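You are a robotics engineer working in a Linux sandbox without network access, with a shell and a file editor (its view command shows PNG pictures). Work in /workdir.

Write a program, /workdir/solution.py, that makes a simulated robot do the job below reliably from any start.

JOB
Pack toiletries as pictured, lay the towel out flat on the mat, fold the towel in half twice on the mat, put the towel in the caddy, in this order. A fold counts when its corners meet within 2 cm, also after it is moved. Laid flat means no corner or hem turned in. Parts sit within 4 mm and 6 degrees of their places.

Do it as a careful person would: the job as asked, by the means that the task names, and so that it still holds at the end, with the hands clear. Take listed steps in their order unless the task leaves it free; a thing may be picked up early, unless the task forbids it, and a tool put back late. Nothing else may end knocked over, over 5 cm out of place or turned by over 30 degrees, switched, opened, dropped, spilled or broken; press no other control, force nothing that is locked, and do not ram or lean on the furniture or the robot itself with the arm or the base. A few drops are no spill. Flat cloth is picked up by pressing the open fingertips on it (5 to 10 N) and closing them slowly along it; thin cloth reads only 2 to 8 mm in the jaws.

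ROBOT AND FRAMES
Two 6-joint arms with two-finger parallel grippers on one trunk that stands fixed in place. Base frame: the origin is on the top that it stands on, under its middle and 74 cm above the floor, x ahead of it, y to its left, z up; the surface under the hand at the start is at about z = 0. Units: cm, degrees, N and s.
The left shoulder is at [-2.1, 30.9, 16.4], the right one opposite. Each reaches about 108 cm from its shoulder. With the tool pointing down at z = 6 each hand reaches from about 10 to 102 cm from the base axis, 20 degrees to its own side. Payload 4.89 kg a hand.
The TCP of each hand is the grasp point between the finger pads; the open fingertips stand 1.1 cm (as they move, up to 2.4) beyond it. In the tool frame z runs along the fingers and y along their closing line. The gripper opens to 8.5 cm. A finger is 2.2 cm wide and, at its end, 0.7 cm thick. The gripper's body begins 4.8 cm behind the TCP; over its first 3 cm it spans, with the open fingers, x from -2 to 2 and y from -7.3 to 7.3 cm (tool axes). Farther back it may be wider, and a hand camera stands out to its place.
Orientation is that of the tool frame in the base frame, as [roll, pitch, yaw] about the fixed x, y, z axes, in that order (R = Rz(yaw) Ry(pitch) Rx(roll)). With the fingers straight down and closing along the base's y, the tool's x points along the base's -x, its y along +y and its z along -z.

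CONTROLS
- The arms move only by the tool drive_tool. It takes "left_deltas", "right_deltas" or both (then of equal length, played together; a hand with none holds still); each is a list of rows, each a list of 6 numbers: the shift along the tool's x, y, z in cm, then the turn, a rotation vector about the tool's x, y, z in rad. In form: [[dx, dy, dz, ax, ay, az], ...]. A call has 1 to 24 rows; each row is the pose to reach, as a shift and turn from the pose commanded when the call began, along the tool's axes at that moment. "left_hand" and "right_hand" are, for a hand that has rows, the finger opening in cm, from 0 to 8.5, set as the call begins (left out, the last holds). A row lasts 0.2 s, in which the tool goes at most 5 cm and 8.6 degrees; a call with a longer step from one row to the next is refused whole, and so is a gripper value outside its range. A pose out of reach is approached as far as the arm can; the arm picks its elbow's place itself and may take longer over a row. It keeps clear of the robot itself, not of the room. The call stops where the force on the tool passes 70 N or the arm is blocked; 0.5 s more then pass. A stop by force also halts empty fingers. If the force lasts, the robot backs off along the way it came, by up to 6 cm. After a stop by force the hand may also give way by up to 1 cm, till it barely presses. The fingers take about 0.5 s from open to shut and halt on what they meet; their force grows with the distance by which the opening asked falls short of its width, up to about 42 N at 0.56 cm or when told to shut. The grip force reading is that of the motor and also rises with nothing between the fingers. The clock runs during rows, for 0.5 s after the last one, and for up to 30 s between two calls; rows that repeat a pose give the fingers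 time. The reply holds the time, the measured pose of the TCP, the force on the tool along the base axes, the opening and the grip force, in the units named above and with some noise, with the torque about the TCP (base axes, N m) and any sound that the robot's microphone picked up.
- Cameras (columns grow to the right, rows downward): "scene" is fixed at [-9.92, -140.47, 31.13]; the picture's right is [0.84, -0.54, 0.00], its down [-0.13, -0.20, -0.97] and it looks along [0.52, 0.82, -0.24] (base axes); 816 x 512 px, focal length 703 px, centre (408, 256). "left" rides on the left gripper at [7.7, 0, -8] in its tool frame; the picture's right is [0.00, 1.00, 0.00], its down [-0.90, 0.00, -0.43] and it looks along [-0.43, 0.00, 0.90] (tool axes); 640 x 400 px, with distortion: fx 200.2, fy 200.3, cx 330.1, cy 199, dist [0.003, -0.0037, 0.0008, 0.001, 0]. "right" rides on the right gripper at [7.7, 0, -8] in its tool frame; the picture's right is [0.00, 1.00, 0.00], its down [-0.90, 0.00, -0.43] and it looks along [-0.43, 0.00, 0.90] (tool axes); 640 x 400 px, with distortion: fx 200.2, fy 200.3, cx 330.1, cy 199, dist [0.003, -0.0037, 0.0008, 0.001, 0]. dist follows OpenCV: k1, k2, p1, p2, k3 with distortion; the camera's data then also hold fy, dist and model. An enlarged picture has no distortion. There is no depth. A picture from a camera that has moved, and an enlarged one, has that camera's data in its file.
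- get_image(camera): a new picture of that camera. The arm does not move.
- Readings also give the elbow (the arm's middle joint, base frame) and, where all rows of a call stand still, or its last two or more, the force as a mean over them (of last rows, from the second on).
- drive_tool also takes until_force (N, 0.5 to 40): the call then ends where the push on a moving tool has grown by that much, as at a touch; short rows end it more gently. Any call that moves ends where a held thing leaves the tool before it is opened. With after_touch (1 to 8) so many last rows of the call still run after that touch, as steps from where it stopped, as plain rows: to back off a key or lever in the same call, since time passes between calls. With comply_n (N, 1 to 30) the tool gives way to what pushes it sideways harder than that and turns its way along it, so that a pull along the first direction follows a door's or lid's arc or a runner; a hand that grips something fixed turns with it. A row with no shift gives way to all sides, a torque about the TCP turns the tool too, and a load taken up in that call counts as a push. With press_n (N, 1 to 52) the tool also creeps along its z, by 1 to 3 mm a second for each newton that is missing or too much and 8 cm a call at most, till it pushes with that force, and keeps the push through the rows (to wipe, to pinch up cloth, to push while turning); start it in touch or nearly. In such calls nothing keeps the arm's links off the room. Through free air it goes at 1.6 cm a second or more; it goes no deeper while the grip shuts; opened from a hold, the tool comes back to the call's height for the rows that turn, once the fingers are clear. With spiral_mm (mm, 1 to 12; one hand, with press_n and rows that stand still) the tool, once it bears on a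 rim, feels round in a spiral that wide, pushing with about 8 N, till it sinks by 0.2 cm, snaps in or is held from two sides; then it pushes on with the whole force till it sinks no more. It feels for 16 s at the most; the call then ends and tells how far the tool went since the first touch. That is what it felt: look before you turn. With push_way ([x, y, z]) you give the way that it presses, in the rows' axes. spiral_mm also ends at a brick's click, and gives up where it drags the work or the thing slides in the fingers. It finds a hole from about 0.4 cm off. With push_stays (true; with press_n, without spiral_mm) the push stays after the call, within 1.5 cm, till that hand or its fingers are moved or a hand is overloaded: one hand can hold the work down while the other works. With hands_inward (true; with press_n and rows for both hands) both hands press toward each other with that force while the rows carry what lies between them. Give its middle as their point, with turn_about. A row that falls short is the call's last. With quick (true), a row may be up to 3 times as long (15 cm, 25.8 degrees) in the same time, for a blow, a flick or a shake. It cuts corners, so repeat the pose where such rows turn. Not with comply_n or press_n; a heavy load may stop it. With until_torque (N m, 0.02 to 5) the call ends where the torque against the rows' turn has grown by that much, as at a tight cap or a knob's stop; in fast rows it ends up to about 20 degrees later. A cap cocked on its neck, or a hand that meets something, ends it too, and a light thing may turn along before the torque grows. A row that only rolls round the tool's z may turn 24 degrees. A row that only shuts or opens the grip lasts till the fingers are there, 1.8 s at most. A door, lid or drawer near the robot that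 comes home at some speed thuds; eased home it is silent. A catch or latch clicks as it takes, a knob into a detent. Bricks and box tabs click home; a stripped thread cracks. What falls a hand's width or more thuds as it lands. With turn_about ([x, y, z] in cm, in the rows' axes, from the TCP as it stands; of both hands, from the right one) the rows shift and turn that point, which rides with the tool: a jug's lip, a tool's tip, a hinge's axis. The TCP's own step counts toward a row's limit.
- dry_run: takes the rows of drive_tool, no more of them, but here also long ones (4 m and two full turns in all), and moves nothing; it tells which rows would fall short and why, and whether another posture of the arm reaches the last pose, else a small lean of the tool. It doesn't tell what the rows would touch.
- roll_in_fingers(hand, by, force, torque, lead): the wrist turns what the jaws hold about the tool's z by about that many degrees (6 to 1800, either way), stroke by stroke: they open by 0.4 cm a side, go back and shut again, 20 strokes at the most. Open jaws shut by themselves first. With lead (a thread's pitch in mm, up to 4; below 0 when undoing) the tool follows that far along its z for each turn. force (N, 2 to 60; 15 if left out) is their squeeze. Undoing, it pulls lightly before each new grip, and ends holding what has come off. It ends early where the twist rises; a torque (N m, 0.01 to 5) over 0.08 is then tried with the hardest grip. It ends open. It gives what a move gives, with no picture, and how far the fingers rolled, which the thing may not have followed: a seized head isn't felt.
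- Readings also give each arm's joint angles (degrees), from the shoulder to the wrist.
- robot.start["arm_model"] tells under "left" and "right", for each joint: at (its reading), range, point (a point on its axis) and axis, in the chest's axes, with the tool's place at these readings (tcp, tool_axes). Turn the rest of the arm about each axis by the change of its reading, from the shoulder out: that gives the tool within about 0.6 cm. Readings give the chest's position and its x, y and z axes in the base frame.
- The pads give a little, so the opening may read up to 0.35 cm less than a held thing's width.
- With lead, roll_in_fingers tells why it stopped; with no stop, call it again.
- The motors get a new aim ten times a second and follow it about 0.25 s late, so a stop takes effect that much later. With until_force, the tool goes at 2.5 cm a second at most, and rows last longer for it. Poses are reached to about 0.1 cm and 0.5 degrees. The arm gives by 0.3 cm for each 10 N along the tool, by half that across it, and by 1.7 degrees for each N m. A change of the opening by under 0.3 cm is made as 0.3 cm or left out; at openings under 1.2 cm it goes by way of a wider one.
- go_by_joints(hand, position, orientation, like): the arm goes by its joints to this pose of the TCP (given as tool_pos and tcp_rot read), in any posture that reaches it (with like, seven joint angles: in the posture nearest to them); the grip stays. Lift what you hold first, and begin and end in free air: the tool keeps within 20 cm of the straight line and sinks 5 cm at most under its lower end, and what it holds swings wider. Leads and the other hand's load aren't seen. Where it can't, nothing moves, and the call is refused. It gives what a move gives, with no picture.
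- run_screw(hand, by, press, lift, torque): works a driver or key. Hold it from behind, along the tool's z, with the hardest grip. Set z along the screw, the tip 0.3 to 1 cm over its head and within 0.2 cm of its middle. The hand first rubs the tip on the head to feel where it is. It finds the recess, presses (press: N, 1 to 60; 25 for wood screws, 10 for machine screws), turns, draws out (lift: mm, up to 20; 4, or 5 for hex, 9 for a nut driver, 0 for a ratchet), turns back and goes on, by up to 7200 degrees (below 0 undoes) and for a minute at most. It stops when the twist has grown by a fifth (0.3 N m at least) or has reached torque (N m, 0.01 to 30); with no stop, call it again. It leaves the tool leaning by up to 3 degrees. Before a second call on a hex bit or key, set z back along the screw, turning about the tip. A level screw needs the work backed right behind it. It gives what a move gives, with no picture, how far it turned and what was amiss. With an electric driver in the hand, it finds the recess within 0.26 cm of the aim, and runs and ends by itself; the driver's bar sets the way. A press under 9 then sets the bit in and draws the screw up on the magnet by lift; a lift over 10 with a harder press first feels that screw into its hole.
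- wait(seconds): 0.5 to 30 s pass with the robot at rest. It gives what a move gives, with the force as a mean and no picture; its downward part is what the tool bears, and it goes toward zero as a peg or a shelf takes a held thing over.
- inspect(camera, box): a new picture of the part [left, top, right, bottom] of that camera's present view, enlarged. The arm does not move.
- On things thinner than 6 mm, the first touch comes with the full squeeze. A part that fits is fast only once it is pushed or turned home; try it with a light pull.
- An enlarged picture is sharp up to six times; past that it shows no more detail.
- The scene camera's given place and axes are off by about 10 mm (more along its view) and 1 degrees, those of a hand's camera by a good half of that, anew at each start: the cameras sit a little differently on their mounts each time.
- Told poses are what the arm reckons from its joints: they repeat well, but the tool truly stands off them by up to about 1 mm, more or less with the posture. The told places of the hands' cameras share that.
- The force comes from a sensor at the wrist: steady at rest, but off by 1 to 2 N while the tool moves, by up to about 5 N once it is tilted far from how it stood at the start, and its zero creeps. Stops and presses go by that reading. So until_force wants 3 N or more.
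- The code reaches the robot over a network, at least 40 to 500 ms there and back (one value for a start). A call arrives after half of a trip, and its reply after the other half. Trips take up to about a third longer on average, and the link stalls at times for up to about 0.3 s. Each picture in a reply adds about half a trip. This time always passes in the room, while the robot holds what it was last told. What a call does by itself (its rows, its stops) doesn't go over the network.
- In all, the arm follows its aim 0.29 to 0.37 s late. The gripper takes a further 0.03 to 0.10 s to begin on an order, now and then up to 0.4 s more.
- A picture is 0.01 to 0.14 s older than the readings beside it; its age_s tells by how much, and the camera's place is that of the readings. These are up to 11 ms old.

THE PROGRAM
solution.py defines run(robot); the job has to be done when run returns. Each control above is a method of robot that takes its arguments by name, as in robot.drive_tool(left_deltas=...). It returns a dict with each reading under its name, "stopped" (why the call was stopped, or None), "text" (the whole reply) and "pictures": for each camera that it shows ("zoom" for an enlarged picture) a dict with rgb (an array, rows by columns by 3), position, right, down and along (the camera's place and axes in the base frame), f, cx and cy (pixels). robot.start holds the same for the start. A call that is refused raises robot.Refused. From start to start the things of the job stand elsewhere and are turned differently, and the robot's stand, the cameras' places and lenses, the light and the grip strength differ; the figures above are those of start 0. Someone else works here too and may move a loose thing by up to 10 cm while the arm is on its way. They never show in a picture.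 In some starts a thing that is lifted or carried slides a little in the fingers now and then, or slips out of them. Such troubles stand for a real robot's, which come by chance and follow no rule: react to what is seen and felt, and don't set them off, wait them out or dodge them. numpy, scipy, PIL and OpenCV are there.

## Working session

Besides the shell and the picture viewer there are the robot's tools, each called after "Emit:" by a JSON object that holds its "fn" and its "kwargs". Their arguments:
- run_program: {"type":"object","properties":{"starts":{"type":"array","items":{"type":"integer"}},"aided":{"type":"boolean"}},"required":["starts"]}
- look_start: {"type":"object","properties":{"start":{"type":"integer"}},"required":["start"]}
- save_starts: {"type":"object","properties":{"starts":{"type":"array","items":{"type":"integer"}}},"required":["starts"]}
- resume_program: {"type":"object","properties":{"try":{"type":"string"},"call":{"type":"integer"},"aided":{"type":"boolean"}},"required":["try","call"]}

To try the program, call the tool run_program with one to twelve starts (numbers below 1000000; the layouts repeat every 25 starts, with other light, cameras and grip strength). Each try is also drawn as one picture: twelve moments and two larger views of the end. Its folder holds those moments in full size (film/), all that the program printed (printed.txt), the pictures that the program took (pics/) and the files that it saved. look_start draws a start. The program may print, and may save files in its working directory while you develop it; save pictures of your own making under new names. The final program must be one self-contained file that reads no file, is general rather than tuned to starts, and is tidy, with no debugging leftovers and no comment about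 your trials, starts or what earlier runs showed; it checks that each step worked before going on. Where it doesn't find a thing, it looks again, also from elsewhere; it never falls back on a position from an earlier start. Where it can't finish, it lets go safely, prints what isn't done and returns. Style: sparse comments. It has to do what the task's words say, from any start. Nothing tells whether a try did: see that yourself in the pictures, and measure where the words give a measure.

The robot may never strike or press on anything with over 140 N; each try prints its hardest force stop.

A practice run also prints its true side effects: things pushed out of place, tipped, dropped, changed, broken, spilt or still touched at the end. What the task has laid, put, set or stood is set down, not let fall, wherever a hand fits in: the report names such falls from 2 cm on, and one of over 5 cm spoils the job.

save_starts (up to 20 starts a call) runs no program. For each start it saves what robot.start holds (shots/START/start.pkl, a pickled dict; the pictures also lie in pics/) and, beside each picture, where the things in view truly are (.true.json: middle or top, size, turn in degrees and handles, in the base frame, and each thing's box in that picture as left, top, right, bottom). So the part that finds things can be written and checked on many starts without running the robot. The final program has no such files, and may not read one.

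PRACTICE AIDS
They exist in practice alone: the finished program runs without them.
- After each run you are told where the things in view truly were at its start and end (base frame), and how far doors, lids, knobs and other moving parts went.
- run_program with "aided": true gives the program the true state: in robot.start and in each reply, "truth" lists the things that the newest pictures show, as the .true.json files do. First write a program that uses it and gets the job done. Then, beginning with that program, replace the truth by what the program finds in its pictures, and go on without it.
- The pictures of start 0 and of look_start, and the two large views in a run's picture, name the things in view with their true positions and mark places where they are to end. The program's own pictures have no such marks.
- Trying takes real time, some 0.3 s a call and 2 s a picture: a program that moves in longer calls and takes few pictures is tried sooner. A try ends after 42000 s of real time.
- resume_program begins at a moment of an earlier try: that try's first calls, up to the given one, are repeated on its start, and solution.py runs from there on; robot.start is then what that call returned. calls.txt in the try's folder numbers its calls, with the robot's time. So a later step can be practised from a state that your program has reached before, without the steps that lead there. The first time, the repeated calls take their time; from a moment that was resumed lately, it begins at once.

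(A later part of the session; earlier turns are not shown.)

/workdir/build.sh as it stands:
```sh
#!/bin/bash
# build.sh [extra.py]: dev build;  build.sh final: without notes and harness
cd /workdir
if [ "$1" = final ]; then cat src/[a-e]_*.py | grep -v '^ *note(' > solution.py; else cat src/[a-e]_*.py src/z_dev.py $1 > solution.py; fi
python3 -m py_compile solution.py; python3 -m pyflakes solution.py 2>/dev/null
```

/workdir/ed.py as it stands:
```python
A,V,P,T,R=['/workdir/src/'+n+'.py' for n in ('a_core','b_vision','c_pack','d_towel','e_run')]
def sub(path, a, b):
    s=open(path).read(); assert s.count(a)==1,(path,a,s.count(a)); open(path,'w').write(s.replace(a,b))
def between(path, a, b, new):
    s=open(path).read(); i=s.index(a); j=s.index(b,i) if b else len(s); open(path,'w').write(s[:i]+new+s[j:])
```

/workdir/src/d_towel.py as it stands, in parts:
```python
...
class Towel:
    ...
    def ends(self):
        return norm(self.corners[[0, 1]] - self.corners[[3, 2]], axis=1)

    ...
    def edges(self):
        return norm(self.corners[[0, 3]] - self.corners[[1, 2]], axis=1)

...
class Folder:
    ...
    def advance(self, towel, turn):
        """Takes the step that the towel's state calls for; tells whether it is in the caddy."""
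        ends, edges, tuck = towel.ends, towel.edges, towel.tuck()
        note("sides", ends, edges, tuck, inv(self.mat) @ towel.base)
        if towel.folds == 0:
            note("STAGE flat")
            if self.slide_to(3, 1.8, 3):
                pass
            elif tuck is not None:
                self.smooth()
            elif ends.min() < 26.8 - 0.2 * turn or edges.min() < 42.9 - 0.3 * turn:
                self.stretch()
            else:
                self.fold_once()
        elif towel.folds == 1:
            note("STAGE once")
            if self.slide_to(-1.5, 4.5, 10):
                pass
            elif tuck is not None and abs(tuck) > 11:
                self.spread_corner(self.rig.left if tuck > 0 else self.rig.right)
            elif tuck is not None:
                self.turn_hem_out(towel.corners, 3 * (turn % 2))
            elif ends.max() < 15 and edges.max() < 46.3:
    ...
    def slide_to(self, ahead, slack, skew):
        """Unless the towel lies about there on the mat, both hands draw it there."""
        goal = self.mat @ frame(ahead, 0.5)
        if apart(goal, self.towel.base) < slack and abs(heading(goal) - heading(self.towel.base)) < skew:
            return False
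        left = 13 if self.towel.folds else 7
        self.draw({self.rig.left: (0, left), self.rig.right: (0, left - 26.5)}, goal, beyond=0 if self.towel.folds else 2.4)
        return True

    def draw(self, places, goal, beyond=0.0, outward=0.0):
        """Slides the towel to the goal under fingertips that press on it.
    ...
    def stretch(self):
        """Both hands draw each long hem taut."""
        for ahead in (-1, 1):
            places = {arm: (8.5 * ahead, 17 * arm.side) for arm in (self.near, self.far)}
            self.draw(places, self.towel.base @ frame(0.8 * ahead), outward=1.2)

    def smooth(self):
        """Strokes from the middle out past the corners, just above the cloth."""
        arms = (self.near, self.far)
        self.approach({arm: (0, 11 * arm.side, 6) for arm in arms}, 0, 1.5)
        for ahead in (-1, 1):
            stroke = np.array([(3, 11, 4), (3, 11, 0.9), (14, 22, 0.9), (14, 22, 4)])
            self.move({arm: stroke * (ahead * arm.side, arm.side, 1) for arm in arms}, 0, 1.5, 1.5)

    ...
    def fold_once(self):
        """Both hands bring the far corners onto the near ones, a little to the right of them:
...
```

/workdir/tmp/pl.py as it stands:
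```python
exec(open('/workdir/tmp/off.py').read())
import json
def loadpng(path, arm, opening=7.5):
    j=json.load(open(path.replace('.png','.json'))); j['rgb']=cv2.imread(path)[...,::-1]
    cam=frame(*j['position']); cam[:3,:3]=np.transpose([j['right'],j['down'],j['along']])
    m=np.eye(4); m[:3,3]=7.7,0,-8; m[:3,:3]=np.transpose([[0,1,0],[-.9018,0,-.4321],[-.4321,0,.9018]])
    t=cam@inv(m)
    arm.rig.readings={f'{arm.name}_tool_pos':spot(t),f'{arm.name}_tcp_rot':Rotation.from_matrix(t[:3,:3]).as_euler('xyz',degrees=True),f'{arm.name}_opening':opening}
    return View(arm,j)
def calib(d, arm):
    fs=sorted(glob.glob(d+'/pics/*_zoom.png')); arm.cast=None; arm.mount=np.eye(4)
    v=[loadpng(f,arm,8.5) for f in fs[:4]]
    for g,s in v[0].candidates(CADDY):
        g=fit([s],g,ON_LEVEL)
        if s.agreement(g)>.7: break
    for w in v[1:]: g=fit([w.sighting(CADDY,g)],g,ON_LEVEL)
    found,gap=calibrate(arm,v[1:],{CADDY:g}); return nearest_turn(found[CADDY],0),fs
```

Emit:
{"fn": "run_program", "kwargs": {"starts": [309,59,311,324,705,708], "aided": true}}

```text
start 309: the program ran to its end; ended at 223 s after 95 calls; force stops 0; side effects: none; picture: runs/147_start309/film.png
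truly, at the start (base frame, cm): caddy middle [33.4, -92.8, 1.6], turned -93.0 degrees; soap dish middle [28.5, -68.5, 1.3], turned -91.0 degrees; pink soap middle [37.0, -68.7, 1.6], turned -86.0 degrees; travel shampoo middle [42.8, -76.9, 5.1], turned -1.0 degrees; soap dish lid middle [45.3, -68.9, 1.5], turned -91.0 degrees; shampoo cap middle [31.8, -76.7, 1.3], turned 89.0 degrees; towel middle [42.1, -21.4, 0.4], its own corners [[27.9, 1.2, 0.3], [28.6, -43.0, 0.4], [56.2, -43.2, 0.4], [54.9, 0.8, 0.8]], 100% lying open; mat top [38.5, -33.0, 0.2], turned -90.0 degrees; caddy top [28.7, -92.5, 0.4], turned -93.0 degrees; mosquito trap middle [46.7, 4.7, 6.8], turned -93.0 degrees; emergency lantern middle [47.3, 16.4, 7.5], turned -90.0 degrees; green lead middle [32.0, 13.8, 0.2]; white toiletry tray middle [37.0, -71.2, 0.6], turned -91.0 degrees; wifi router middle [48.1, 27.8, 7.3], turned -90.0 degrees; yellow lead middle [22.5, 10.3, 0.2]
truly, at the end (base frame, cm): caddy middle [33.4, -92.8, 1.6], turned -93.0 degrees; soap dish middle [28.5, -68.5, 1.3], turned -91.0 degrees; pink soap middle [37.0, -68.7, 1.6], turned -86.0 degrees; travel shampoo middle [42.8, -76.9, 5.1], turned -1.0 degrees; soap dish lid middle [45.3, -68.9, 1.5], turned -91.0 degrees; shampoo cap middle [31.8, -76.7, 1.3], turned 89.0 degrees; towel middle [35.9, -39.8, 1.4], its own corners [[30.2, -49.8, 2.2], [30.5, -50.5, 0.4], [30.1, -51.1, 1.0], [30.5, -51.2, 1.6]], 28% lying open; mat top [38.5, -33.0, 0.2], turned -90.0 degrees; caddy top [28.7, -92.5, 0.4], turned -93.0 degrees; charging chart middle [63.9, 39.0, 18.7], turned -90.0 degrees; wifi router middle [48.1, 27.8, 7.3], turned -90.0 degrees; green small plug middle [34.2, 28.5, 0.5], turned 0.0 degrees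; green wide plug middle [29.8, 28.7, 0.5], turned 0.0 degrees; white toiletry tray middle [37.0, -71.2, 0.6], turned -91.0 degrees; yellow small plug middle [24.7, 24.2, 0.6], turned 0.0 degrees; emergency lantern middle [47.3, 16.4, 7.5], turned -90.0 degrees

start 59: the program ran to its end; ended at 248 s after 101 calls; force stops 0; side effects: none; picture: runs/147_start59/film.png
truly, at the start (base frame, cm): caddy middle [33.4, -92.8, 1.6], turned -93.0 degrees; soap dish middle [28.5, -68.5, 1.3], turned -91.0 degrees; pink soap middle [37.0, -68.7, 1.6], turned -86.0 degrees; travel shampoo middle [42.8, -76.9, 5.1], turned -1.0 degrees; soap dish lid middle [45.3, -68.9, 1.5], turned -91.0 degrees; shampoo cap middle [31.8, -76.7, 1.3], turned 89.0 degrees; towel middle [42.1, -21.4, 0.4], its own corners [[27.9, 1.2, 0.3], [28.6, -43.0, 0.4], [56.2, -43.2, 0.4], [54.9, 0.8, 0.8]], 100% lying open; mat top [38.5, -33.0, 0.2], turned -90.0 degrees; caddy top [28.7, -92.5, 0.4], turned -93.0 degrees; mosquito trap middle [46.7, 4.7, 6.8], turned -93.0 degrees; emergency lantern middle [47.3, 16.4, 7.5], turned -90.0 degrees; green lead middle [32.0, 13.8, 0.2]; wifi router middle [48.1, 27.8, 7.3], turned -90.0 degrees; white toiletry tray middle [37.0, -71.2, 0.6], turned -91.0 degrees; yellow lead middle [22.5, 10.3, 0.2]; green small plug middle [34.2, 28.5, 0.5], turned 0.0 degrees
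truly, at the end (base frame, cm): caddy middle [33.4, -92.8, 1.6], turned -93.0 degrees; soap dish middle [28.5, -68.5, 1.3], turned -91.0 degrees; pink soap middle [37.0, -68.7, 1.6], turned -86.0 degrees; travel shampoo middle [42.8, -76.9, 5.1], turned -1.0 degrees; soap dish lid middle [45.3, -68.9, 1.5], turned -91.0 degrees; shampoo cap middle [31.8, -76.7, 1.3], turned 89.0 degrees; towel middle [36.0, -40.0, 1.3], its own corners [[30.3, -50.3, 2.2], [30.5, -50.7, 0.4], [30.1, -51.3, 1.0], [30.8, -51.2, 1.6]], 27% lying open; mat top [38.5, -33.0, 0.2], turned -90.0 degrees; caddy top [28.7, -92.5, 0.4], turned -93.0 degrees; charging chart middle [63.9, 39.0, 18.7], turned -90.0 degrees; battery pack middle [47.1, 61.2, 6.9], turned -90.0 degrees; wifi router middle [48.1, 27.8, 7.3], turned -90.0 degrees; green small plug middle [34.2, 28.5, 0.5], turned 0.0 degrees; green wide plug middle [29.8, 28.7, 0.5], turned 0.0 degrees; white toiletry tray middle [37.0, -71.2, 0.6], turned -91.0 degrees; yellow small plug middle [24.7, 24.2, 0.6], turned 0.0 degrees

start 311: the program ran to its end; ended at 232 s after 100 calls; force stops 0; side effects: none; picture: runs/147_start311/film.png
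truly, at the start (base frame, cm): caddy middle [36.2, -42.0, 1.6], turned -91.0 degrees; soap dish middle [31.5, -18.5, 1.3], turned -90.0 degrees; pink soap middle [40.0, -18.5, 1.6], turned -85.0 degrees; travel shampoo middle [46.0, -26.6, 5.1], turned 0.0 degrees; soap dish lid middle [48.3, -18.5, 1.5], turned -90.0 degrees; shampoo cap middle [35.0, -26.6, 1.3], turned 90.0 degrees; towel middle [39.2, 30.2, 0.4], its own corners [[28.8, 53.8, 0.6], [22.9, 10.6, 0.4], [50.3, 6.9, 0.4], [54.8, 50.3, 0.9]], 100% lying open; mat top [38.5, 17.0, 0.2], turned -90.0 degrees; caddy top [31.5, -41.9, 0.4], turned -91.0 degrees; caddy leaflet middle [64.6, -32.0, 13.3], turned -90.0 degrees; white toiletry tray middle [40.0, -21.0, 0.6], turned -90.0 degrees
truly, at the end (base frame, cm): caddy middle [36.2, -42.0, 1.6], turned -91.0 degrees; soap dish middle [31.5, -18.5, 1.3], turned -90.0 degrees; pink soap middle [40.0, -18.5, 1.6], turned -85.0 degrees; travel shampoo middle [46.0, -26.6, 5.1], turned 0.0 degrees; soap dish lid middle [48.3, -18.5, 1.5], turned -90.0 degrees; shampoo cap middle [35.0, -26.6, 1.3], turned 90.0 degrees; towel middle [35.6, 9.2, 1.4], its own corners [[29.4, -0.8, 2.2], [30.0, -1.1, 0.4], [29.6, -1.6, 1.0], [29.8, -2.2, 1.5]], 29% lying open; mat top [38.5, 17.0, 0.2], turned -90.0 degrees; caddy top [31.5, -41.9, 0.4], turned -91.0 degrees; mosquito trap middle [47.1, 54.8, 6.8], turned -90.0 degrees; green lead middle [32.0, 63.8, 0.2]; yellow lead middle [22.5, 60.3, 0.2]; white toiletry tray middle [40.0, -21.0, 0.6], turned -90.0 degrees; charging chart middle [63.9, 89.0, 18.7], turned -90.0 degrees

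start 324: the program ran to its end; ended at 187 s after 78 calls; force stops 0; side effects: none; picture: runs/147_start324/film.png
truly, at the start (base frame, cm): caddy middle [34.4, -61.9, 1.6], turned -93.0 degrees; soap dish middle [29.7, -38.5, 1.3], turned -90.0 degrees; pink soap middle [38.2, -38.5, 1.6], turned -85.0 degrees; travel shampoo middle [44.3, -46.5, 5.1], turned 0.0 degrees; soap dish lid middle [46.5, -38.4, 1.5], turned -90.0 degrees; shampoo cap middle [33.3, -46.6, 1.3], turned 90.0 degrees; towel middle [37.8, 11.1, 0.5], its own corners [[23.9, 33.9, 0.9], [24.3, -10.3, 0.4], [51.9, -10.5, 0.4], [49.6, 30.0, 0.4]], 100% lying open; mat top [38.5, -3.0, 0.2], turned -90.0 degrees; caddy top [29.7, -61.7, 0.4], turned -93.0 degrees; white toiletry tray middle [38.2, -41.0, 0.6], turned -90.0 degrees
truly, at the end (base frame, cm): caddy middle [34.4, -61.9, 1.6], turned -93.0 degrees; soap dish middle [29.7, -38.5, 1.3], turned -90.0 degrees; pink soap middle [38.2, -38.5, 1.6], turned -85.0 degrees; travel shampoo middle [44.3, -46.5, 5.1], turned 0.0 degrees; soap dish lid middle [46.5, -38.4, 1.5], turned -90.0 degrees; shampoo cap middle [33.3, -46.6, 1.3], turned 90.0 degrees; towel middle [35.9, -10.7, 1.4], its own corners [[29.3, -20.7, 2.1], [30.2, -21.0, 0.4], [29.6, -21.5, 1.0], [29.7, -21.7, 1.6]], 28% lying open; mat top [38.5, -3.0, 0.2], turned -90.0 degrees; caddy top [29.7, -61.7, 0.4], turned -93.0 degrees; emergency lantern middle [47.3, 46.4, 7.5], turned -90.0 degrees; mosquito trap middle [46.8, 34.3, 6.8], turned -88.0 degrees; green lead middle [32.0, 43.8, 0.2]; yellow small plug middle [24.7, 54.2, 0.6], turned 0.0 degrees; yellow lead middle [22.5, 40.3, 0.2]; yellow wide plug middle [20.3, 54.2, 0.5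], turned 0.0 degrees; white toiletry tray middle [38.2, -41.0, 0.6], turned -90.0 degrees

start 705: the program ran to its end; ended at 181 s after 78 calls; force stops 0; side effects: none; picture: runs/147_start705/film.png
truly, at the start (base frame, cm): caddy middle [36.5, -41.8, 1.6], turned -90.0 degrees; soap dish middle [31.5, -18.5, 1.3], turned -90.0 degrees; pink soap middle [40.0, -18.5, 1.6], turned -85.0 degrees; travel shampoo middle [46.0, -26.6, 5.1], turned 0.0 degrees; soap dish lid middle [48.3, -18.5, 1.5], turned -90.0 degrees; shampoo cap middle [35.0, -26.6, 1.3], turned 90.0 degrees; towel middle [32.9, 29.8, 0.4], its own corners [[20.5, 53.7, 0.5], [17.4, 9.7, 0.5], [44.8, 6.7, 0.4], [47.3, 49.9, 0.4]], 100% lying open; mat top [38.5, 17.0, 0.2], turned -90.0 degrees; caddy top [31.8, -41.8, 0.4], turned -90.0 degrees; caddy leaflet middle [64.7, -31.9, 13.3], turned -90.0 degrees; white toiletry tray middle [40.0, -21.0, 0.6], turned -90.0 degrees; mosquito trap middle [47.0, 54.5, 6.8], turned -90.0 degrees
truly, at the end (base frame, cm): caddy middle [36.5, -41.8, 1.6], turned -90.0 degrees; soap dish middle [31.5, -18.5, 1.3], turned -90.0 degrees; pink soap middle [40.0, -18.5, 1.6], turned -85.0 degrees; travel shampoo middle [46.0, -26.6, 5.1], turned 0.0 degrees; soap dish lid middle [48.3, -18.5, 1.5], turned -90.0 degrees; towel middle [35.8, 8.8, 1.4], its own corners [[29.2, -1.2, 2.2], [30.0, -1.4, 0.4], [29.3, -1.9, 1.0], [29.6, -2.3, 1.5]], 28% lying open; mat top [38.5, 17.0, 0.2], turned -90.0 degrees; emergency lantern middle [47.3, 66.4, 7.5], turned -90.0 degrees; mosquito trap middle [47.0, 54.5, 6.8], turned -90.0 degrees; green lead middle [32.0, 63.8, 0.2]; yellow lead middle [22.5, 60.3, 0.2]; white toiletry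 tray middle [40.0, -21.0, 0.6], turned -90.0 degrees; charging chart middle [63.8, 89.0, 18.7], turned -90.0 degrees

start 708: the program ran to its end; ended at 198 s after 81 calls; force stops 0; side effects: none; picture: runs/147_start708/film.png
truly, at the start (base frame, cm): caddy middle [31.1, -61.9, 1.6], turned -94.0 degrees; soap dish middle [31.5, -38.5, 1.3], turned -90.0 degrees; pink soap middle [40.0, -38.5, 1.6], turned -85.0 degrees; travel shampoo middle [46.0, -46.6, 5.1], turned 0.0 degrees; soap dish lid middle [48.3, -38.5, 1.5], turned -90.0 degrees; shampoo cap middle [35.0, -46.6, 1.3], turned 90.0 degrees; towel middle [37.8, 10.8, 0.5], its own corners [[23.0, 33.2, 1.0], [25.0, -10.7, 0.4], [52.3, -10.6, 0.4], [48.9, 29.9, 1.5]], 99% lying open; mat top [38.5, -3.0, 0.2], turned -90.0 degrees; caddy top [26.4, -61.5, 0.4], turned -94.0 degrees; white toiletry tray middle [40.0, -41.0, 0.6], turned -90.0 degrees
truly, at the end (base frame, cm): caddy middle [31.1, -61.9, 1.6], turned -94.0 degrees; soap dish middle [31.5, -38.5, 1.3], turned -90.0 degrees; pink soap middle [40.0, -38.5, 1.6], turned -85.0 degrees; travel shampoo middle [46.0, -46.6, 5.1], turned 0.0 degrees; soap dish lid middle [48.3, -38.5, 1.5], turned -90.0 degrees; shampoo cap middle [35.0, -46.6, 1.3], turned 90.0 degrees; towel middle [36.2, -10.8, 1.4], its own corners [[30.0, -20.9, 2.2], [30.2, -21.2, 0.4], [29.9, -21.6, 1.1], [30.6, -21.9, 1.6]], 27% lying open; mat top [38.5, -3.0, 0.2], turned -90.0 degrees; caddy top [26.4, -61.5, 0.4], turned -94.0 degrees; emergency lantern middle [47.3, 46.4, 7.5], turned -90.0 degrees; mosquito trap middle [47.0, 34.5, 6.8], turned -90.0 degrees; green lead middle [32.0, 43.8, 0.2]; yellow lead middle [22.5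, 40.3, 0.2]; white toiletry tray middle [40.0, -41.0, 0.6], turned -90.0 degrees; charging chart middle [63.8, 69.0, 18.7], turned -90.0 degrees
```

```bash
cd /workdir; python3 s2.py 147; python3 tmp/cg.py 147; for d in runs/147*; do echo $d $(grep -B1 "STAGE flat" $d/log.txt | grep sides | tail -n +2 | sed 's/  */ /g; s/# sides//' ); done
```

```text
59: f f f p0.43 p0.4 @74 once (-0.5 -1.3)(-0.4 -0.5) p0.92 @97 twice (-0.2 0.4)(-0.4 -0.6)(0.3 -0.5) =1.0 t3.4
309: f f f p0.44 p0.4 @74 once (-0.5 -1.0)(-0.4 -0.6) p0.92 @91 twice (-0.3 0.7)(-0.4 -0.6)(0.0 -0.7) =1.4 t3.2
311: f f f p0.41 p0.41 @75 once (-0.3 -1.1)(-0.3 -0.6) p0.81 @96 twice (-0.6 0.3)(-0.4 -0.5)(-0.2 -1.1) =1.5 t3.3
324: f f p0.44 p0.44 @55 once (-0.2 -1.1)(-0.6 -0.6) p0.95 @74 twice (-0.9 0.3)(-0.6 -0.5)(-0.5 -0.7) =1.1 t3.6
705: f f p0.4 p0.44 @55 once (-0.5 -0.9)(-0.7 -0.6) p1.0 @74 twice (-0.8 0.2)(-0.7 -0.5)(-0.4 -0.9) =1.2 t3.3
708: f f p0.68 p0.68 @58 once (0.1 -0.9)(-0.2 -0.3) p1.08 @77 twice (-0.2 0.3)(-0.3 -0.4)(0.4 -0.7) =1.2 t3.5
147_309 c0 (-0.2  0.7) c2 (-0.5 -0.6) c3 (-0.1 -0.7) up (13.5  0.6) lo (13.5 -1.5) 2.1 |
147_311 c0 (-0.6  0.3) c2 (-0.4 -0.5) c3 (-0.3 -1.1) up (13.1 -0.1) lo (13.5 -1.4) 1.3 |
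147_324 c0 (-0.9  0.3) c2 (-0.6 -0.5) c3 (-0.5 -0.7) up (12.8  0.1) lo (13.4 -1.4) 1.6 |
147_59 c0 (-0.2  0.4) c2 (-0.4 -0.6) c3 ( 0.3 -0.5) up (13.5  0.8) lo (13.4 -1.1) 1.9 |
147_705 c0 (-0.8  0.2) c2 (-0.7 -0.5) c3 (-0.4 -0.9) up (13.0  0.1) lo (13.1 -1.4) 1.5 |
147_708 c0 (-0.2  0.3) c2 (-0.3 -0.4) c3 ( 0.4 -0.7) up (13.6  0.3) lo (13.6 -1.3) 1.6 |
runs/147_start309 [27.36 26.74] [42.86 42.27] None [2.6 1.2 0. 1.42] [27.43 27.11] [43.74 43.82] None [2.65 1.58 0. 1.8 ]
runs/147_start311 [27.25 26.82] [42.6 42.81] None [2.18 0.9 0. 2.57] [27.32 27.64] [44.02 44.04] None [2.29 0.74 0. 2.52]
runs/147_start324 [27.04 27.19] [43.61 42.88] None [2.99 0.71 0. 0.2 ]
runs/147_start59 [27.37 26.51] [42.69 42.2 ] None [2.39 1.17 0. 1.89] [27.35 27.09] [43.63 43.63] None [2.49 1.33 0. 2.4 ]
runs/147_start705 [27.44 27.38] [43.66 43.32] None [ 3.26 0.03 0. -0.14]
runs/147_start708 [27.08 27.37] [43.56 42.74] None [ 3.04 0.48 0. -0.05]
```

```bash
cd /workdir && cat > tmp/e.py <<'E'
from ed import *
between(T,"        left = 13 if self.towel.folds else 7\n","        return True\n",'''        left, beyond = (13, 0) if self.towel.folds else (7, 2.4)
        self.draw({self.rig.left: (0, left), self.rig.right: (0, left - 26.5)}, goal, beyond)
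''')
sub(T,'''            elif tuck is not None:
                self.smooth()
            elif ends.min() < 26.8 - 0.2 * turn or edges.min() < 42.9 - 0.3 * turn:
                self.stretch()
            else:
                self.fold_once()
''','''            elif ends.min() > 26.5 and edges.min() > 42.5 and tuck is None:
                self.fold_once()
            elif turn % 2:
                self.stretch()
            else:
                self.smooth()
''')
E
PYTHONPATH=. python3 tmp/e.py; ./build.sh
```

```text
(no output)
```

Emit:
{"fn": "run_program", "kwargs": {"starts": [714,715,716,717,718,720,721,722,725,726,727,728], "aided": true}}

```text
start 714: the program ran to its end; ended at 469 s after 214 calls; force stops 0; side effects: none; picture: runs/148_start714/film.png
truly, at the start (base frame, cm): caddy middle [33.2, -91.1, 1.6], turned -89.0 degrees; soap dish middle [31.5, -68.5, 1.3], turned -90.0 degrees; pink soap middle [40.0, -68.5, 1.6], turned -85.0 degrees; travel shampoo middle [46.0, -76.6, 5.1], turned 0.0 degrees; soap dish lid middle [48.3, -68.5, 1.5], turned -90.0 degrees; shampoo cap middle [35.0, -76.6, 1.3], turned 90.0 degrees; towel middle [33.8, -19.8, 0.4], its own corners [[23.7, 5.0, 0.8], [16.6, -38.5, 0.3], [43.6, -44.0, 0.4], [50.4, -0.5, 0.3]], 100% lying open; mat top [38.5, -33.0, 0.2], turned -90.0 degrees; caddy top [28.5, -91.2, 0.4], turned -89.0 degrees; mosquito trap middle [47.0, 4.5, 6.8], turned -90.0 degrees; emergency lantern middle [47.3, 16.4, 7.5], turned -90.0 degrees; green lead middle [32.0, 13.8, 0.2]; yellow lead middle [22.5, 10.3, 0.2]; wifi router middle [48.1, 27.8, 7.3], turned -90.0 degrees; white toiletry tray middle [40.0, -71.0, 0.6], turned -90.0 degrees
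truly, at the end (base frame, cm): caddy middle [33.3, -91.2, 1.6], turned -89.0 degrees; soap dish middle [46.0, -87.1, 1.3], turned -89.0 degrees; travel shampoo middle [46.1, -96.6, 5.1], turned -89.0 degrees; soap dish lid middle [46.0, -87.1, 2.6], turned -89.0 degrees; shampoo cap middle [46.1, -96.6, 9.5], turned 91.0 degrees; towel middle [28.5, -91.8, 1.6], its own corners [[18.8, -84.8, 2.5], [18.8, -84.9, 0.7], [18.6, -84.7, 1.3], [17.8, -85.4, 1.8]], 26% lying open; mat top [38.5, -33.0, 0.2], turned -90.0 degrees; caddy top [28.6, -91.3, 0.4], turned -89.0 degrees; charging chart middle [63.9, 39.0, 18.7], turned -90.0 degrees; caddy leaflet middle [64.9, -82.5, 13.3], turned -90.0 degrees; wifi router middle [48.1, 27.8, 7.3], turned -90.0 degrees; green small plug middle [34.2, 28.5, 0.5], turned 0.0 degrees; green wide plug middle [29.8, 28.7, 0.5], turned 0.0 degrees; yellow small plug middle [24.7, 24.2, 0.6], turned 0.0 degrees; emergency lantern middle [47.3, 16.4, 7.5], turned -90.0 degrees; yellow wide plug middle [20.3, 24.2, 0.5], turned 0.0 degrees

start 715: the program ran to its end; ended at 475 s after 218 calls; force stops 0; side effects: none; picture: runs/148_start715/film.png
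truly, at the start (base frame, cm): caddy middle [33.6, -93.3, 1.6], turned -90.0 degrees; soap dish middle [31.8, -69.6, 1.3], turned -92.0 degrees; pink soap middle [40.3, -69.9, 1.6], turned -87.0 degrees; travel shampoo middle [46.0, -78.2, 5.1], turned -2.0 degrees; soap dish lid middle [48.6, -70.2, 1.5], turned -92.0 degrees; shampoo cap middle [35.0, -77.8, 1.3], turned 88.0 degrees; towel middle [34.2, -20.5, 0.4], its own corners [[21.8, 3.3, 0.7], [19.0, -40.7, 0.4], [46.4, -43.4, 0.4], [48.7, -0.3, 0.3]], 100% lying open; mat top [38.5, -33.0, 0.2], turned -90.0 degrees; caddy top [28.9, -93.4, 0.4], turned -90.0 degrees; mosquito trap middle [47.0, 4.5, 6.8], turned -90.0 degrees; emergency lantern middle [47.3, 16.4, 7.5], turned -90.0 degrees; white toiletry tray middle [40.2, -72.4, 0.6], turned -92.0 degrees; green lead middle [32.0, 13.8, 0.2]; wifi router middle [48.1, 27.8, 7.3], turned -90.0 degrees
truly, at the end (base frame, cm): caddy middle [33.7, -93.5, 1.6], turned -90.0 degrees; soap dish middle [46.4, -89.6, 1.3], turned -90.0 degrees; travel shampoo middle [46.4, -99.2, 5.1], turned -90.0 degrees; soap dish lid middle [46.4, -89.6, 2.6], turned -90.0 degrees; shampoo cap middle [46.4, -99.2, 9.5], turned 88.0 degrees; towel middle [28.6, -94.3, 1.6], its own corners [[18.9, -87.0, 2.5], [19.1, -87.2, 0.7], [18.4, -87.1, 1.4], [18.2, -87.8, 1.9]], 27% lying open; mat top [38.5, -33.0, 0.2], turned -90.0 degrees; caddy top [29.0, -93.5, 0.4], turned -90.0 degrees; charging chart middle [63.9, 39.0, 18.7], turned -90.0 degrees; caddy leaflet middle [64.6, -82.0, 13.3], turned -90.0 degrees; wifi router middle [48.1, 27.8, 7.3], turned -90.0 degrees; green small plug middle [34.2, 28.5, 0.5], turned 0.0 degrees; emergency lantern middle [47.3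, 16.4, 7.5], turned -90.0 degrees; white toiletry tray middle [40.2, -72.4, 0.6], turned -92.0 degrees

start 716: the program ran to its end; ended at 457 s after 211 calls; force stops 0; side effects: none; picture: runs/148_start716/film.png
truly, at the start (base frame, cm): caddy middle [36.0, -41.6, 1.6], turned -90.0 degrees; soap dish middle [31.5, -18.5, 1.3], turned -90.0 degrees; pink soap middle [40.0, -18.5, 1.6], turned -85.0 degrees; travel shampoo middle [46.0, -26.6, 5.1], turned 0.0 degrees; soap dish lid middle [48.3, -18.5, 1.5], turned -90.0 degrees; shampoo cap middle [35.0, -26.6, 1.3], turned 90.0 degrees; towel middle [38.5, 29.1, 0.4], its own corners [[26.7, 53.2, 0.3], [22.6, 9.3, 0.4], [50.0, 5.8, 0.4], [53.2, 49.7, 0.9]], 100% lying open; mat top [38.5, 17.0, 0.2], turned -90.0 degrees; caddy top [31.3, -41.6, 0.4], turned -90.0 degrees; caddy leaflet middle [64.6, -32.0, 13.3], turned -90.0 degrees; white toiletry tray middle [40.0, -21.0, 0.6], turned -90.0 degrees
truly, at the end (base frame, cm): caddy middle [36.2, -41.7, 1.6], turned -90.0 degrees; soap dish middle [49.0, -37.9, 1.3], turned -90.0 degrees; pink soap middle [49.0, -37.9, 2.0], turned -91.0 degrees; travel shampoo middle [48.9, -47.4, 5.1], turned -91.0 degrees; soap dish lid middle [49.0, -37.9, 2.6], turned -90.0 degrees; shampoo cap middle [48.9, -47.4, 9.5], turned 90.0 degrees; towel middle [31.2, -42.2, 1.6], its own corners [[21.2, -35.2, 2.4], [21.5, -35.4, 0.7], [21.3, -35.1, 1.3], [20.7, -35.8, 1.8]], 26% lying open; mat top [38.5, 17.0, 0.2], turned -90.0 degrees; caddy top [31.5, -41.6, 0.4], turned -90.0 degrees; emergency lantern middle [47.3, 66.4, 7.5], turned -90.0 degrees; wifi router middle [48.1, 77.8, 7.3], turned -90.0 degrees; mosquito trap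 middle [47.0, 54.5, 6.8], turned -90.0 degrees; caddy leaflet middle [64.6, -32.0, 13.3], turned -90.0 degrees; green lead middle [32.0, 63.8, 0.2]; charging chart middle [63.9, 89.0, 18.7], turned -90.0 degrees; white toiletry tray middle [40.0, -21.0, 0.6], turned -90.0 degrees

start 717: the program ran to its end; ended at 452 s after 203 calls; force stops 0; side effects: none; picture: runs/148_start717/film.png
truly, at the start (base frame, cm): caddy middle [34.6, -91.5, 1.6], turned -93.0 degrees; soap dish middle [31.5, -68.5, 1.3], turned -90.0 degrees; pink soap middle [40.0, -68.5, 1.6], turned -85.0 degrees; travel shampoo middle [46.0, -76.6, 5.1], turned 0.0 degrees; soap dish lid middle [48.3, -68.5, 1.5], turned -90.0 degrees; shampoo cap middle [35.0, -76.6, 1.3], turned 90.0 degrees; towel middle [33.9, -18.8, 0.4], its own corners [[19.5, 3.6, 0.7], [20.9, -40.5, 0.4], [48.5, -40.1, 0.4], [45.4, 1.9, 1.4]], 100% lying open; mat top [38.5, -33.0, 0.2], turned -90.0 degrees; caddy top [29.9, -91.3, 0.4], turned -93.0 degrees; mosquito trap middle [46.2, 6.6, 6.8], turned -98.0 degrees; emergency lantern middle [47.3, 16.4, 7.5], turned -90.0 degrees; green lead middle [32.0, 13.8, 0.2]; white toiletry tray middle [40.0, -71.0, 0.6], turned -90.0 degrees; wifi router middle [48.1, 27.8, 7.3], turned -90.0 degrees; yellow lead middle [22.5, 10.3, 0.2]; green small plug middle [34.2, 28.5, 0.5], turned 0.0 degrees
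truly, at the end (base frame, cm): caddy middle [34.7, -91.6, 1.6], turned -93.0 degrees; soap dish middle [47.6, -88.6, 1.3], turned -93.0 degrees; travel shampoo middle [47.0, -98.2, 5.1], turned -94.0 degrees; soap dish lid middle [47.6, -88.6, 2.6], turned -93.0 degrees; shampoo cap middle [47.0, -98.2, 9.5], turned 87.0 degrees; towel middle [29.1, -92.1, 1.7], its own corners [[19.8, -84.2, 2.6], [20.3, -84.8, 0.7], [20.0, -84.3, 1.5], [19.5, -84.4, 2.2]], 26% lying open; mat top [38.5, -33.0, 0.2], turned -90.0 degrees; caddy top [30.0, -91.3, 0.4], turned -93.0 degrees; charging chart middle [63.9, 39.0, 18.7], turned -90.0 degrees; caddy leaflet middle [64.6, -82.0, 13.3], turned -90.0 degrees; wifi router middle [48.1, 27.8, 7.3], turned -90.0 degrees; green small plug middle [34.2, 28.5, 0.5], turned 0.0 degrees; green wide plug middle [29.8, 28.7, 0.5], turned 0.0 degrees; emergency lantern middle [47.3, 16.4, 7.5], turned -90.0 degrees; white toiletry tray middle [40.0, -71.0, 0.6], turned -90.0 degrees

start 718: the program ran to its end; ended at 430 s after 217 calls; force stops 0; side effects: none; picture: runs/148_start718/film.png
truly, at the start (base frame, cm): caddy middle [35.5, -42.8, 1.6], turned -89.0 degrees; soap dish middle [31.5, -18.5, 1.3], turned -90.0 degrees; pink soap middle [40.0, -18.5, 1.6], turned -85.0 degrees; travel shampoo middle [46.0, -26.6, 5.1], turned 0.0 degrees; soap dish lid middle [48.3, -18.5, 1.5], turned -90.0 degrees; shampoo cap middle [35.0, -26.6, 1.3], turned 90.0 degrees; towel middle [40.7, 28.3, 0.4], its own corners [[27.9, 51.5, 0.3], [26.2, 7.5, 0.4], [53.8, 5.9, 0.4], [54.6, 49.0, 1.9]], 100% lying open; mat top [38.5, 17.0, 0.2], turned -90.0 degrees; caddy top [30.8, -42.9, 0.4], turned -89.0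 degrees; caddy leaflet middle [64.5, -32.4, 13.3], turned -90.0 degrees; white toiletry tray middle [40.0, -21.0, 0.6], turned -90.0 degrees
truly, at the end (base frame, cm): caddy middle [35.5, -42.9, 1.6], turned -89.0 degrees; soap dish middle [48.2, -38.9, 1.3], turned -89.0 degrees; pink soap middle [48.1, -38.9, 2.0], turned -90.0 degrees; travel shampoo middle [48.4, -48.5, 5.1], turned -89.0 degrees; soap dish lid middle [48.2, -38.9, 2.6], turned -89.0 degrees; shampoo cap middle [48.4, -48.5, 9.5], turned 98.0 degrees; towel middle [31.2, -42.7, 1.6], its own corners [[21.0, -36.1, 2.4], [22.0, -35.6, 0.7], [21.5, -35.2, 1.3], [20.0, -36.7, 1.6]], 26% lying open; mat top [38.5, 17.0, 0.2], turned -90.0 degrees; caddy top [30.8, -42.9, 0.4], turned -89.0 degrees; emergency lantern middle [47.3, 66.4, 7.5], turned -90.0 degrees; mosquito trap middle [47.0, 54.5, 6.8], turned -90.0 degrees; wifi router middle [48.1, 77.8, 7.3], turned -90.0 degrees; green lead middle [32.0, 63.8, 0.2]; caddy leaflet middle [64.5, -32.4, 13.3], turned -90.0 degrees; green small plug middle [34.2, 78.5, 0.5], turned 0.0 degrees; charging chart middle [63.8, 89.0, 18.7], turned -90.0 degrees

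start 720: the program ran to its end; ended at 501 s after 223 calls; force stops 0; side effects: none; picture: runs/148_start720/film.png
truly, at the start (base frame, cm): caddy middle [26.9, -92.2, 1.6], turned -95.0 degrees; soap dish middle [31.5, -68.5, 1.3], turned -90.0 degrees; pink soap middle [40.0, -68.5, 1.6], turned -85.0 degrees; travel shampoo middle [46.0, -76.6, 5.1], turned 0.0 degrees; soap dish lid middle [48.3, -68.5, 1.5], turned -90.0 degrees; shampoo cap middle [35.0, -76.6, 1.3], turned 90.0 degrees; towel middle [32.4, -21.6, 0.4], its own corners [[18.9, 1.6, 0.6], [17.9, -42.5, 0.4], [45.4, -44.2, 0.4], [46.3, -0.2, 0.3]], 100% lying open; mat top [38.5, -33.0, 0.2], turned -90.0 degrees; caddy top [22.2, -91.8, 0.4], turned -95.0 degrees; mosquito trap middle [47.0, 4.5, 6.8], turned -90.0 degrees; emergency lantern middle [47.3, 16.4, 7.5], turned -90.0 degrees; white toiletry tray middle [40.0, -71.0, 0.6], turned -90.0 degrees; green lead middle [32.0, 13.8, 0.2]; wifi router middle [48.1, 27.8, 7.3], turned -90.0 degrees
truly, at the end (base frame, cm): caddy middle [26.9, -92.3, 1.6], turned -95.0 degrees; soap dish middle [39.9, -89.6, 1.3], turned -96.0 degrees; travel shampoo middle [39.0, -99.2, 5.1], turned -95.0 degrees; soap dish lid middle [39.9, -89.6, 2.6], turned -96.0 degrees; shampoo cap middle [39.0, -99.2, 9.5], turned 85.0 degrees; towel middle [22.1, -91.7, 1.6], its own corners [[13.1, -84.2, 2.4], [13.2, -84.0, 0.7], [12.5, -84.0, 1.2], [12.3, -84.4, 1.8]], 27% lying open; mat top [38.5, -33.0, 0.2], turned -90.0 degrees; caddy top [22.2, -91.9, 0.4], turned -95.0 degrees; charging chart middle [63.9, 39.0, 18.7], turned -90.0 degrees; battery pack middle [47.1, 61.2, 6.9], turned -90.0 degrees; wifi router middle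 [48.1, 27.8, 7.3], turned -90.0 degrees; green small plug middle [34.2, 28.5, 0.5], turned 0.0 degrees; green wide plug middle [29.8, 28.7, 0.5], turned 0.0 degrees; caddy leaflet middle [64.6, -82.0, 13.3], turned -90.0 degrees; yellow small plug middle [24.7, 24.2, 0.6], turned 0.0 degrees; emergency lantern middle [47.3, 16.4, 7.5], turned -90.0 degrees

start 721: the program ran to its end; ended at 501 s after 221 calls; force stops 0; side effects: none; picture: runs/148_start721/film.png
truly, at the start (base frame, cm): caddy middle [31.5, -92.5, 1.6], turned -88.0 degrees; soap dish middle [28.0, -69.1, 1.3], turned -87.0 degrees; pink soap middle [36.5, -68.7, 1.6], turned -82.0 degrees; travel shampoo middle [42.9, -76.5, 5.1], turned 3.0 degrees; soap dish lid middle [44.8, -68.3, 1.5], turned -87.0 degrees; shampoo cap middle [31.9, -77.0, 1.3], turned 93.0 degrees; towel middle [33.7, -21.5, 0.4], its own corners [[20.0, 1.6, 0.7], [19.4, -42.5, 0.4], [46.9, -44.0, 0.4], [47.5, -0.2, 0.7]], 100% lying open; mat top [38.5, -33.0, 0.2], turned -90.0 degrees; caddy top [26.8, -92.7, 0.4], turned -88.0 degrees; mosquito trap middle [47.0, 4.5, 6.8], turned -90.0 degrees; white toiletry tray middle [36.7, -71.2, 0.6], turned -87.0 degrees; emergency lantern middle [47.3, 16.4, 7.5], turned -90.0 degrees; green lead middle [32.0, 13.8, 0.2]; yellow lead middle [22.5, 10.3, 0.2]
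truly, at the end (base frame, cm): caddy middle [31.8, -92.5, 1.6], turned -88.0 degrees; soap dish middle [44.4, -88.3, 1.3], turned -88.0 degrees; pink soap middle [44.5, -88.3, 2.0], turned -88.0 degrees; travel shampoo middle [44.7, -97.8, 5.1], turned -88.0 degrees; soap dish lid middle [44.4, -88.3, 2.6], turned -88.0 degrees; shampoo cap middle [44.7, -97.8, 9.5], turned 95.0 degrees; towel middle [26.6, -93.6, 1.6], its own corners [[16.8, -86.6, 2.5], [17.2, -87.0, 0.7], [16.7, -86.6, 1.4], [16.2, -87.0, 1.9]], 26% lying open; mat top [38.5, -33.0, 0.2], turned -90.0 degrees; caddy top [27.1, -92.7, 0.4], turned -88.0 degrees; charging chart middle [63.9, 39.0, 18.7], turned -90.0 degrees; battery pack middle [47.1, 61.2, 6.9], turned -90.0 degrees; caddy leaflet middle [64.5, -82.0, 13.3], turned -91.0 degrees; wifi router middle [48.1, 27.8, 7.3], turned -90.0 degrees; green small plug middle [34.2, 28.5, 0.5], turned 0.0 degrees; green wide plug middle [29.8, 28.7, 0.5], turned 0.0 degrees; yellow small plug middle [24.7, 24.2, 0.6], turned 0.0 degrees

start 722: the program ran to its end; ended at 465 s after 212 calls; force stops 0; side effects: none; picture: runs/148_start722/film.png
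truly, at the start (base frame, cm): caddy middle [33.6, -51.5, 1.6], turned -89.0 degrees; soap dish middle [27.7, -28.7, 1.3], turned -88.0 degrees; pink soap middle [36.2, -28.4, 1.6], turned -83.0 degrees; travel shampoo middle [42.4, -36.4, 5.1], turned 2.0 degrees; soap dish lid middle [44.5, -28.2, 1.5], turned -88.0 degrees; shampoo cap middle [31.4, -36.7, 1.3], turned 92.0 degrees; towel middle [37.8, 19.6, 0.4], its own corners [[24.6, 42.9, 0.8], [23.2, -1.1, 0.4], [50.7, -3.1, 0.4], [50.7, 39.8, 1.3]], 100% lying open; mat top [38.5, 7.0, 0.2], turned -90.0 degrees; caddy top [28.9, -51.6, 0.4], turned -89.0 degrees; caddy leaflet middle [64.6, -42.0, 13.3], turned -90.0 degrees; white toiletry tray middle [36.3, -30.9, 0.6], turned -88.0 degrees
truly, at the end (base frame, cm): caddy middle [33.6, -51.6, 1.6], turned -89.0 degrees; soap dish middle [46.3, -47.5, 1.3], turned -89.0 degrees; pink soap middle [46.3, -47.6, 2.0], turned -89.0 degrees; travel shampoo middle [46.5, -57.1, 5.1], turned -89.0 degrees; soap dish lid middle [46.3, -47.5, 2.6], turned -89.0 degrees; shampoo cap middle [46.5, -57.1, 9.5], turned 94.0 degrees; towel middle [28.9, -52.5, 1.6], its own corners [[19.0, -45.6, 2.4], [19.1, -46.4, 0.7], [18.8, -45.7, 1.3], [18.2, -46.1, 1.7]], 27% lying open; mat top [38.5, 7.0, 0.2], turned -90.0 degrees; caddy top [28.9, -51.7, 0.4], turned -89.0 degrees; emergency lantern middle [47.3, 56.4, 7.5], turned -90.0 degrees; mosquito trap middle [46.9, 44.6, 6.8], turned -91.0 degrees; wifi router middle [48.1, 67.8, 7.3], turned -90.0 degrees; green lead middle [32.0, 53.8, 0.2]; caddy leaflet middle [64.6, -42.0, 13.3], turned -90.0 degrees; yellow lead middle [22.5, 50.3, 0.2]; charging chart middle [63.9, 79.0, 18.7], turned -90.0 degrees

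start 725: the program ran to its end; ended at 453 s after 223 calls; force stops 0; side effects: none; picture: runs/148_start725/film.png
truly, at the start (base frame, cm): caddy middle [29.4, -91.4, 1.6], turned -90.0 degrees; soap dish middle [29.2, -68.5, 1.3], turned -92.0 degrees; pink soap middle [37.7, -68.8, 1.6], turned -87.0 degrees; travel shampoo middle [43.5, -77.0, 5.1], turned -2.0 degrees; soap dish lid middle [46.0, -69.0, 1.5], turned -92.0 degrees; shampoo cap middle [32.5, -76.7, 1.3], turned 88.0 degrees; towel middle [33.1, -20.3, 0.4], its own corners [[21.3, 3.8, 0.3], [17.3, -40.1, 0.5], [44.6, -43.6, 0.4], [48.3, -0.3, 0.3]], 100% lying open; mat top [38.5, -33.0, 0.2], turned -90.0 degrees; caddy top [24.7, -91.4, 0.4], turned -90.0 degrees; mosquito trap middle [47.0, 4.5, 6.8], turned -90.0 degrees; emergency lantern middle [47.3, 16.4, 7.5], turned -90.0 degrees; green lead middle [32.0, 13.8, 0.2]; wifi router middle [48.1, 27.8, 7.3], turned -90.0 degrees; white toiletry tray middle [37.7, -71.3, 0.6], turned -92.0 degrees; yellow lead middle [22.5, 10.3, 0.2]; green small plug middle [34.2, 28.5, 0.5], turned 0.0 degrees
truly, at the end (base frame, cm): caddy middle [29.3, -91.5, 1.6], turned -90.0 degrees; soap dish middle [42.0, -87.8, 1.3], turned -91.0 degrees; travel shampoo middle [41.9, -97.4, 5.1], turned -91.0 degrees; soap dish lid middle [42.0, -87.8, 2.6], turned -91.0 degrees; shampoo cap middle [41.9, -97.4, 9.5], turned 74.0 degrees; towel middle [24.5, -91.3, 1.6], its own corners [[14.8, -84.2, 2.4], [14.7, -84.7, 0.7], [14.5, -84.4, 1.3], [13.4, -85.0, 1.7]], 27% lying open; mat top [38.5, -33.0, 0.2], turned -90.0 degrees; caddy top [24.6, -91.5, 0.4], turned -90.0 degrees; charging chart middle [63.9, 39.0, 18.7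], turned -90.0 degrees; wifi router middle [48.1, 27.8, 7.3], turned -90.0 degrees; caddy leaflet middle [64.6, -82.0, 13.3], turned -90.0 degrees; green small plug middle [34.2, 28.5, 0.5], turned 0.0 degrees; green wide plug middle [29.8, 28.7, 0.5], turned 0.0 degrees; yellow small plug middle [24.7, 24.2, 0.6], turned 0.0 degrees; emergency lantern middle [47.3, 16.4, 7.5], turned -90.0 degrees; yellow wide plug middle [20.3, 24.2, 0.5], turned 0.0 degrees

start 726: the program ran to its end; ended at 507 s after 221 calls; force stops 0; side effects: none; picture: runs/148_start726/film.png
truly, at the start (base frame, cm): caddy middle [33.5, -93.0, 1.6], turned -91.0 degrees; soap dish middle [27.1, -69.8, 1.3], turned -86.0 degrees; pink soap middle [35.5, -69.3, 1.6], turned -81.0 degrees; travel shampoo middle [42.0, -77.0, 5.1], turned 4.0 degrees; soap dish lid middle [43.8, -68.8, 1.5], turned -86.0 degrees; shampoo cap middle [31.0, -77.7, 1.3], turned 94.0 degrees; towel middle [33.3, -21.4, 0.4], its own corners [[19.5, 1.7, 0.7], [19.1, -42.4, 0.4], [46.7, -43.8, 0.4], [46.9, -0.2, 0.3]], 100% lying open; mat top [38.5, -33.0, 0.2], turned -90.0 degrees; caddy top [28.8, -92.9, 0.4], turned -91.0 degrees; mosquito trap middle [47.0, 4.5, 6.8], turned -90.0 degrees; emergency lantern middle [47.3, 16.4, 7.5], turned -90.0 degrees; green lead middle [32.0, 13.8, 0.2]; yellow lead middle [22.5, 10.3, 0.2]; white toiletry tray middle [35.7, -71.8, 0.6], turned -86.0 degrees; wifi router middle [48.1, 27.8, 7.3], turned -90.0 degrees; yellow small plug middle [24.7, 24.2, 0.6], turned 0.0 degrees
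truly, at the end (base frame, cm): caddy middle [33.7, -93.1, 1.6], turned -92.0 degrees; soap dish middle [46.5, -89.7, 1.3], turned -92.0 degrees; pink soap middle [46.5, -89.7, 2.0], turned -92.0 degrees; travel shampoo middle [46.3, -99.2, 5.1], turned -92.0 degrees; soap dish lid middle [46.5, -89.7, 2.6], turned -91.0 degrees; shampoo cap middle [46.3, -99.2, 9.5], turned 93.0 degrees; towel middle [29.3, -93.5, 1.6], its own corners [[21.0, -85.8, 2.4], [19.6, -86.4, 0.7], [19.1, -86.1, 1.3], [19.8, -86.3, 1.8]], 28% lying open; mat top [38.5, -33.0, 0.2], turned -90.0 degrees; caddy top [29.0, -93.0, 0.4], turned -92.0 degrees; charging chart middle [63.9, 39.0, 18.7], turned -90.0 degrees; battery pack middle [47.1, 61.2, 6.9], turned -90.0 degrees; caddy leaflet middle [63.8, -81.8, 13.3], turned -92.0 degrees; wifi router middle [48.1, 27.8, 7.3], turned -90.0 degrees; green small plug middle [34.2, 28.5, 0.5], turned 0.0 degrees; green wide plug middle [29.8, 28.7, 0.5], turned 0.0 degrees; yellow small plug middle [24.7, 24.2, 0.6], turned 0.0 degrees

start 727: the program ran to its end; ended at 519 s after 233 calls; force stops 0; side effects: none; picture: runs/148_start727/film.png
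truly, at the start (base frame, cm): caddy middle [32.4, -62.6, 1.6], turned -88.0 degrees; soap dish middle [29.8, -39.4, 1.3], turned -90.0 degrees; pink soap middle [38.3, -39.4, 1.6], turned -85.0 degrees; travel shampoo middle [44.3, -47.5, 5.1], turned 0.0 degrees; soap dish lid middle [46.6, -39.4, 1.5], turned -90.0 degrees; shampoo cap middle [33.3, -47.5, 1.3], turned 90.0 degrees; towel middle [38.0, 10.5, 0.4], its own corners [[29.3, 35.7, 0.7], [20.0, -7.4, 0.4], [46.8, -14.0, 0.4], [54.9, 29.1, 1.0]], 100% lying open; mat top [38.5, -3.0, 0.2], turned -90.0 degrees; caddy top [27.7, -62.7, 0.4], turned -88.0 degrees
truly, at the end (base frame, cm): caddy middle [32.4, -62.6, 1.6], turned -88.0 degrees; soap dish middle [45.0, -58.3, 1.3], turned -88.0 degrees; pink soap middle [45.0, -58.3, 2.0], turned -88.0 degrees; travel shampoo middle [45.3, -67.9, 5.1], turned -88.0 degrees; soap dish lid middle [45.0, -58.3, 2.6], turned -88.0 degrees; shampoo cap middle [45.3, -67.9, 9.5], turned 92.0 degrees; towel middle [27.8, -63.4, 1.6], its own corners [[17.9, -56.6, 2.4], [17.6, -56.9, 0.7], [17.0, -56.9, 1.3], [17.2, -57.5, 1.9]], 27% lying open; mat top [38.5, -3.0, 0.2], turned -90.0 degrees; caddy top [27.7, -62.8, 0.4], turned -88.0 degrees; emergency lantern middle [47.3, 46.4, 7.5], turned -90.0 degrees; mosquito trap middle [46.3, 34.8, 6.8], turned -84.0 degrees; wifi router middle [48.1, 57.8, 7.3], turned -90.0 degrees; green lead middle [32.0, 43.8, 0.2]; caddy leaflet middle [64.6, -52.0, 13.3], turned -90.0 degrees; green small plug middle [34.2, 58.5, 0.5], turned 0.0 degrees; yellow small plug middle [24.7, 54.2, 0.6], turned 0.0 degrees

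start 728: the program ran to its end; ended at 447 s after 223 calls; force stops 0; side effects: none; picture: runs/148_start728/film.png
truly, at the start (base frame, cm): caddy middle [36.1, -41.2, 1.6], turned -90.0 degrees; soap dish middle [32.0, -18.7, 1.3], turned -90.0 degrees; pink soap middle [40.5, -18.7, 1.6], turned -85.0 degrees; travel shampoo middle [46.5, -26.8, 5.1], turned 0.0 degrees; soap dish lid middle [48.8, -18.7, 1.5], turned -90.0 degrees; shampoo cap middle [35.5, -26.8, 1.3], turned 90.0 degrees; towel middle [37.9, 29.8, 0.4], its own corners [[21.8, 51.1, 1.0], [26.3, 7.3, 0.4], [53.8, 9.3, 0.4], [48.1, 50.4, 0.3]], 100% lying open; mat top [38.5, 17.0, 0.2], turned -90.0 degrees; caddy top [31.4, -41.2, 0.4], turned -90.0 degrees; caddy leaflet middle [64.6, -32.0, 13.3], turned -90.0 degrees; white toiletry tray middle [40.5, -21.2, 0.6], turned -90.0 degrees
truly, at the end (base frame, cm): caddy middle [36.3, -41.2, 1.6], turned -90.0 degrees; soap dish middle [49.0, -37.4, 1.3], turned -90.0 degrees; pink soap middle [49.1, -37.4, 2.0], turned -90.0 degrees; travel shampoo middle [49.0, -46.8, 5.1], turned -90.0 degrees; soap dish lid middle [49.0, -37.4, 2.6], turned -90.0 degrees; shampoo cap middle [49.0, -46.8, 9.5], turned 90.0 degrees; towel middle [31.4, -41.4, 1.6], its own corners [[21.2, -34.8, 2.4], [21.7, -35.1, 0.7], [21.5, -34.8, 1.3], [20.1, -35.7, 1.6]], 27% lying open; mat top [38.5, 17.0, 0.2], turned -90.0 degrees; caddy top [31.6, -41.2, 0.4], turned -90.0 degrees; emergency lantern middle [47.3, 66.4, 7.5], turned -90.0 degrees; caddy leaflet middle [64.6, -32.0, 13.3], turned -90.0 degrees; mosquito trap middle [46.6, 55.2, 6.8], turned -94.0 degrees; green lead middle [32.0, 63.8, 0.2]; charging chart middle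 [63.9, 89.0, 18.7], turned -90.0 degrees; white toiletry tray middle [40.5, -21.2, 0.6], turned -90.0 degrees
```

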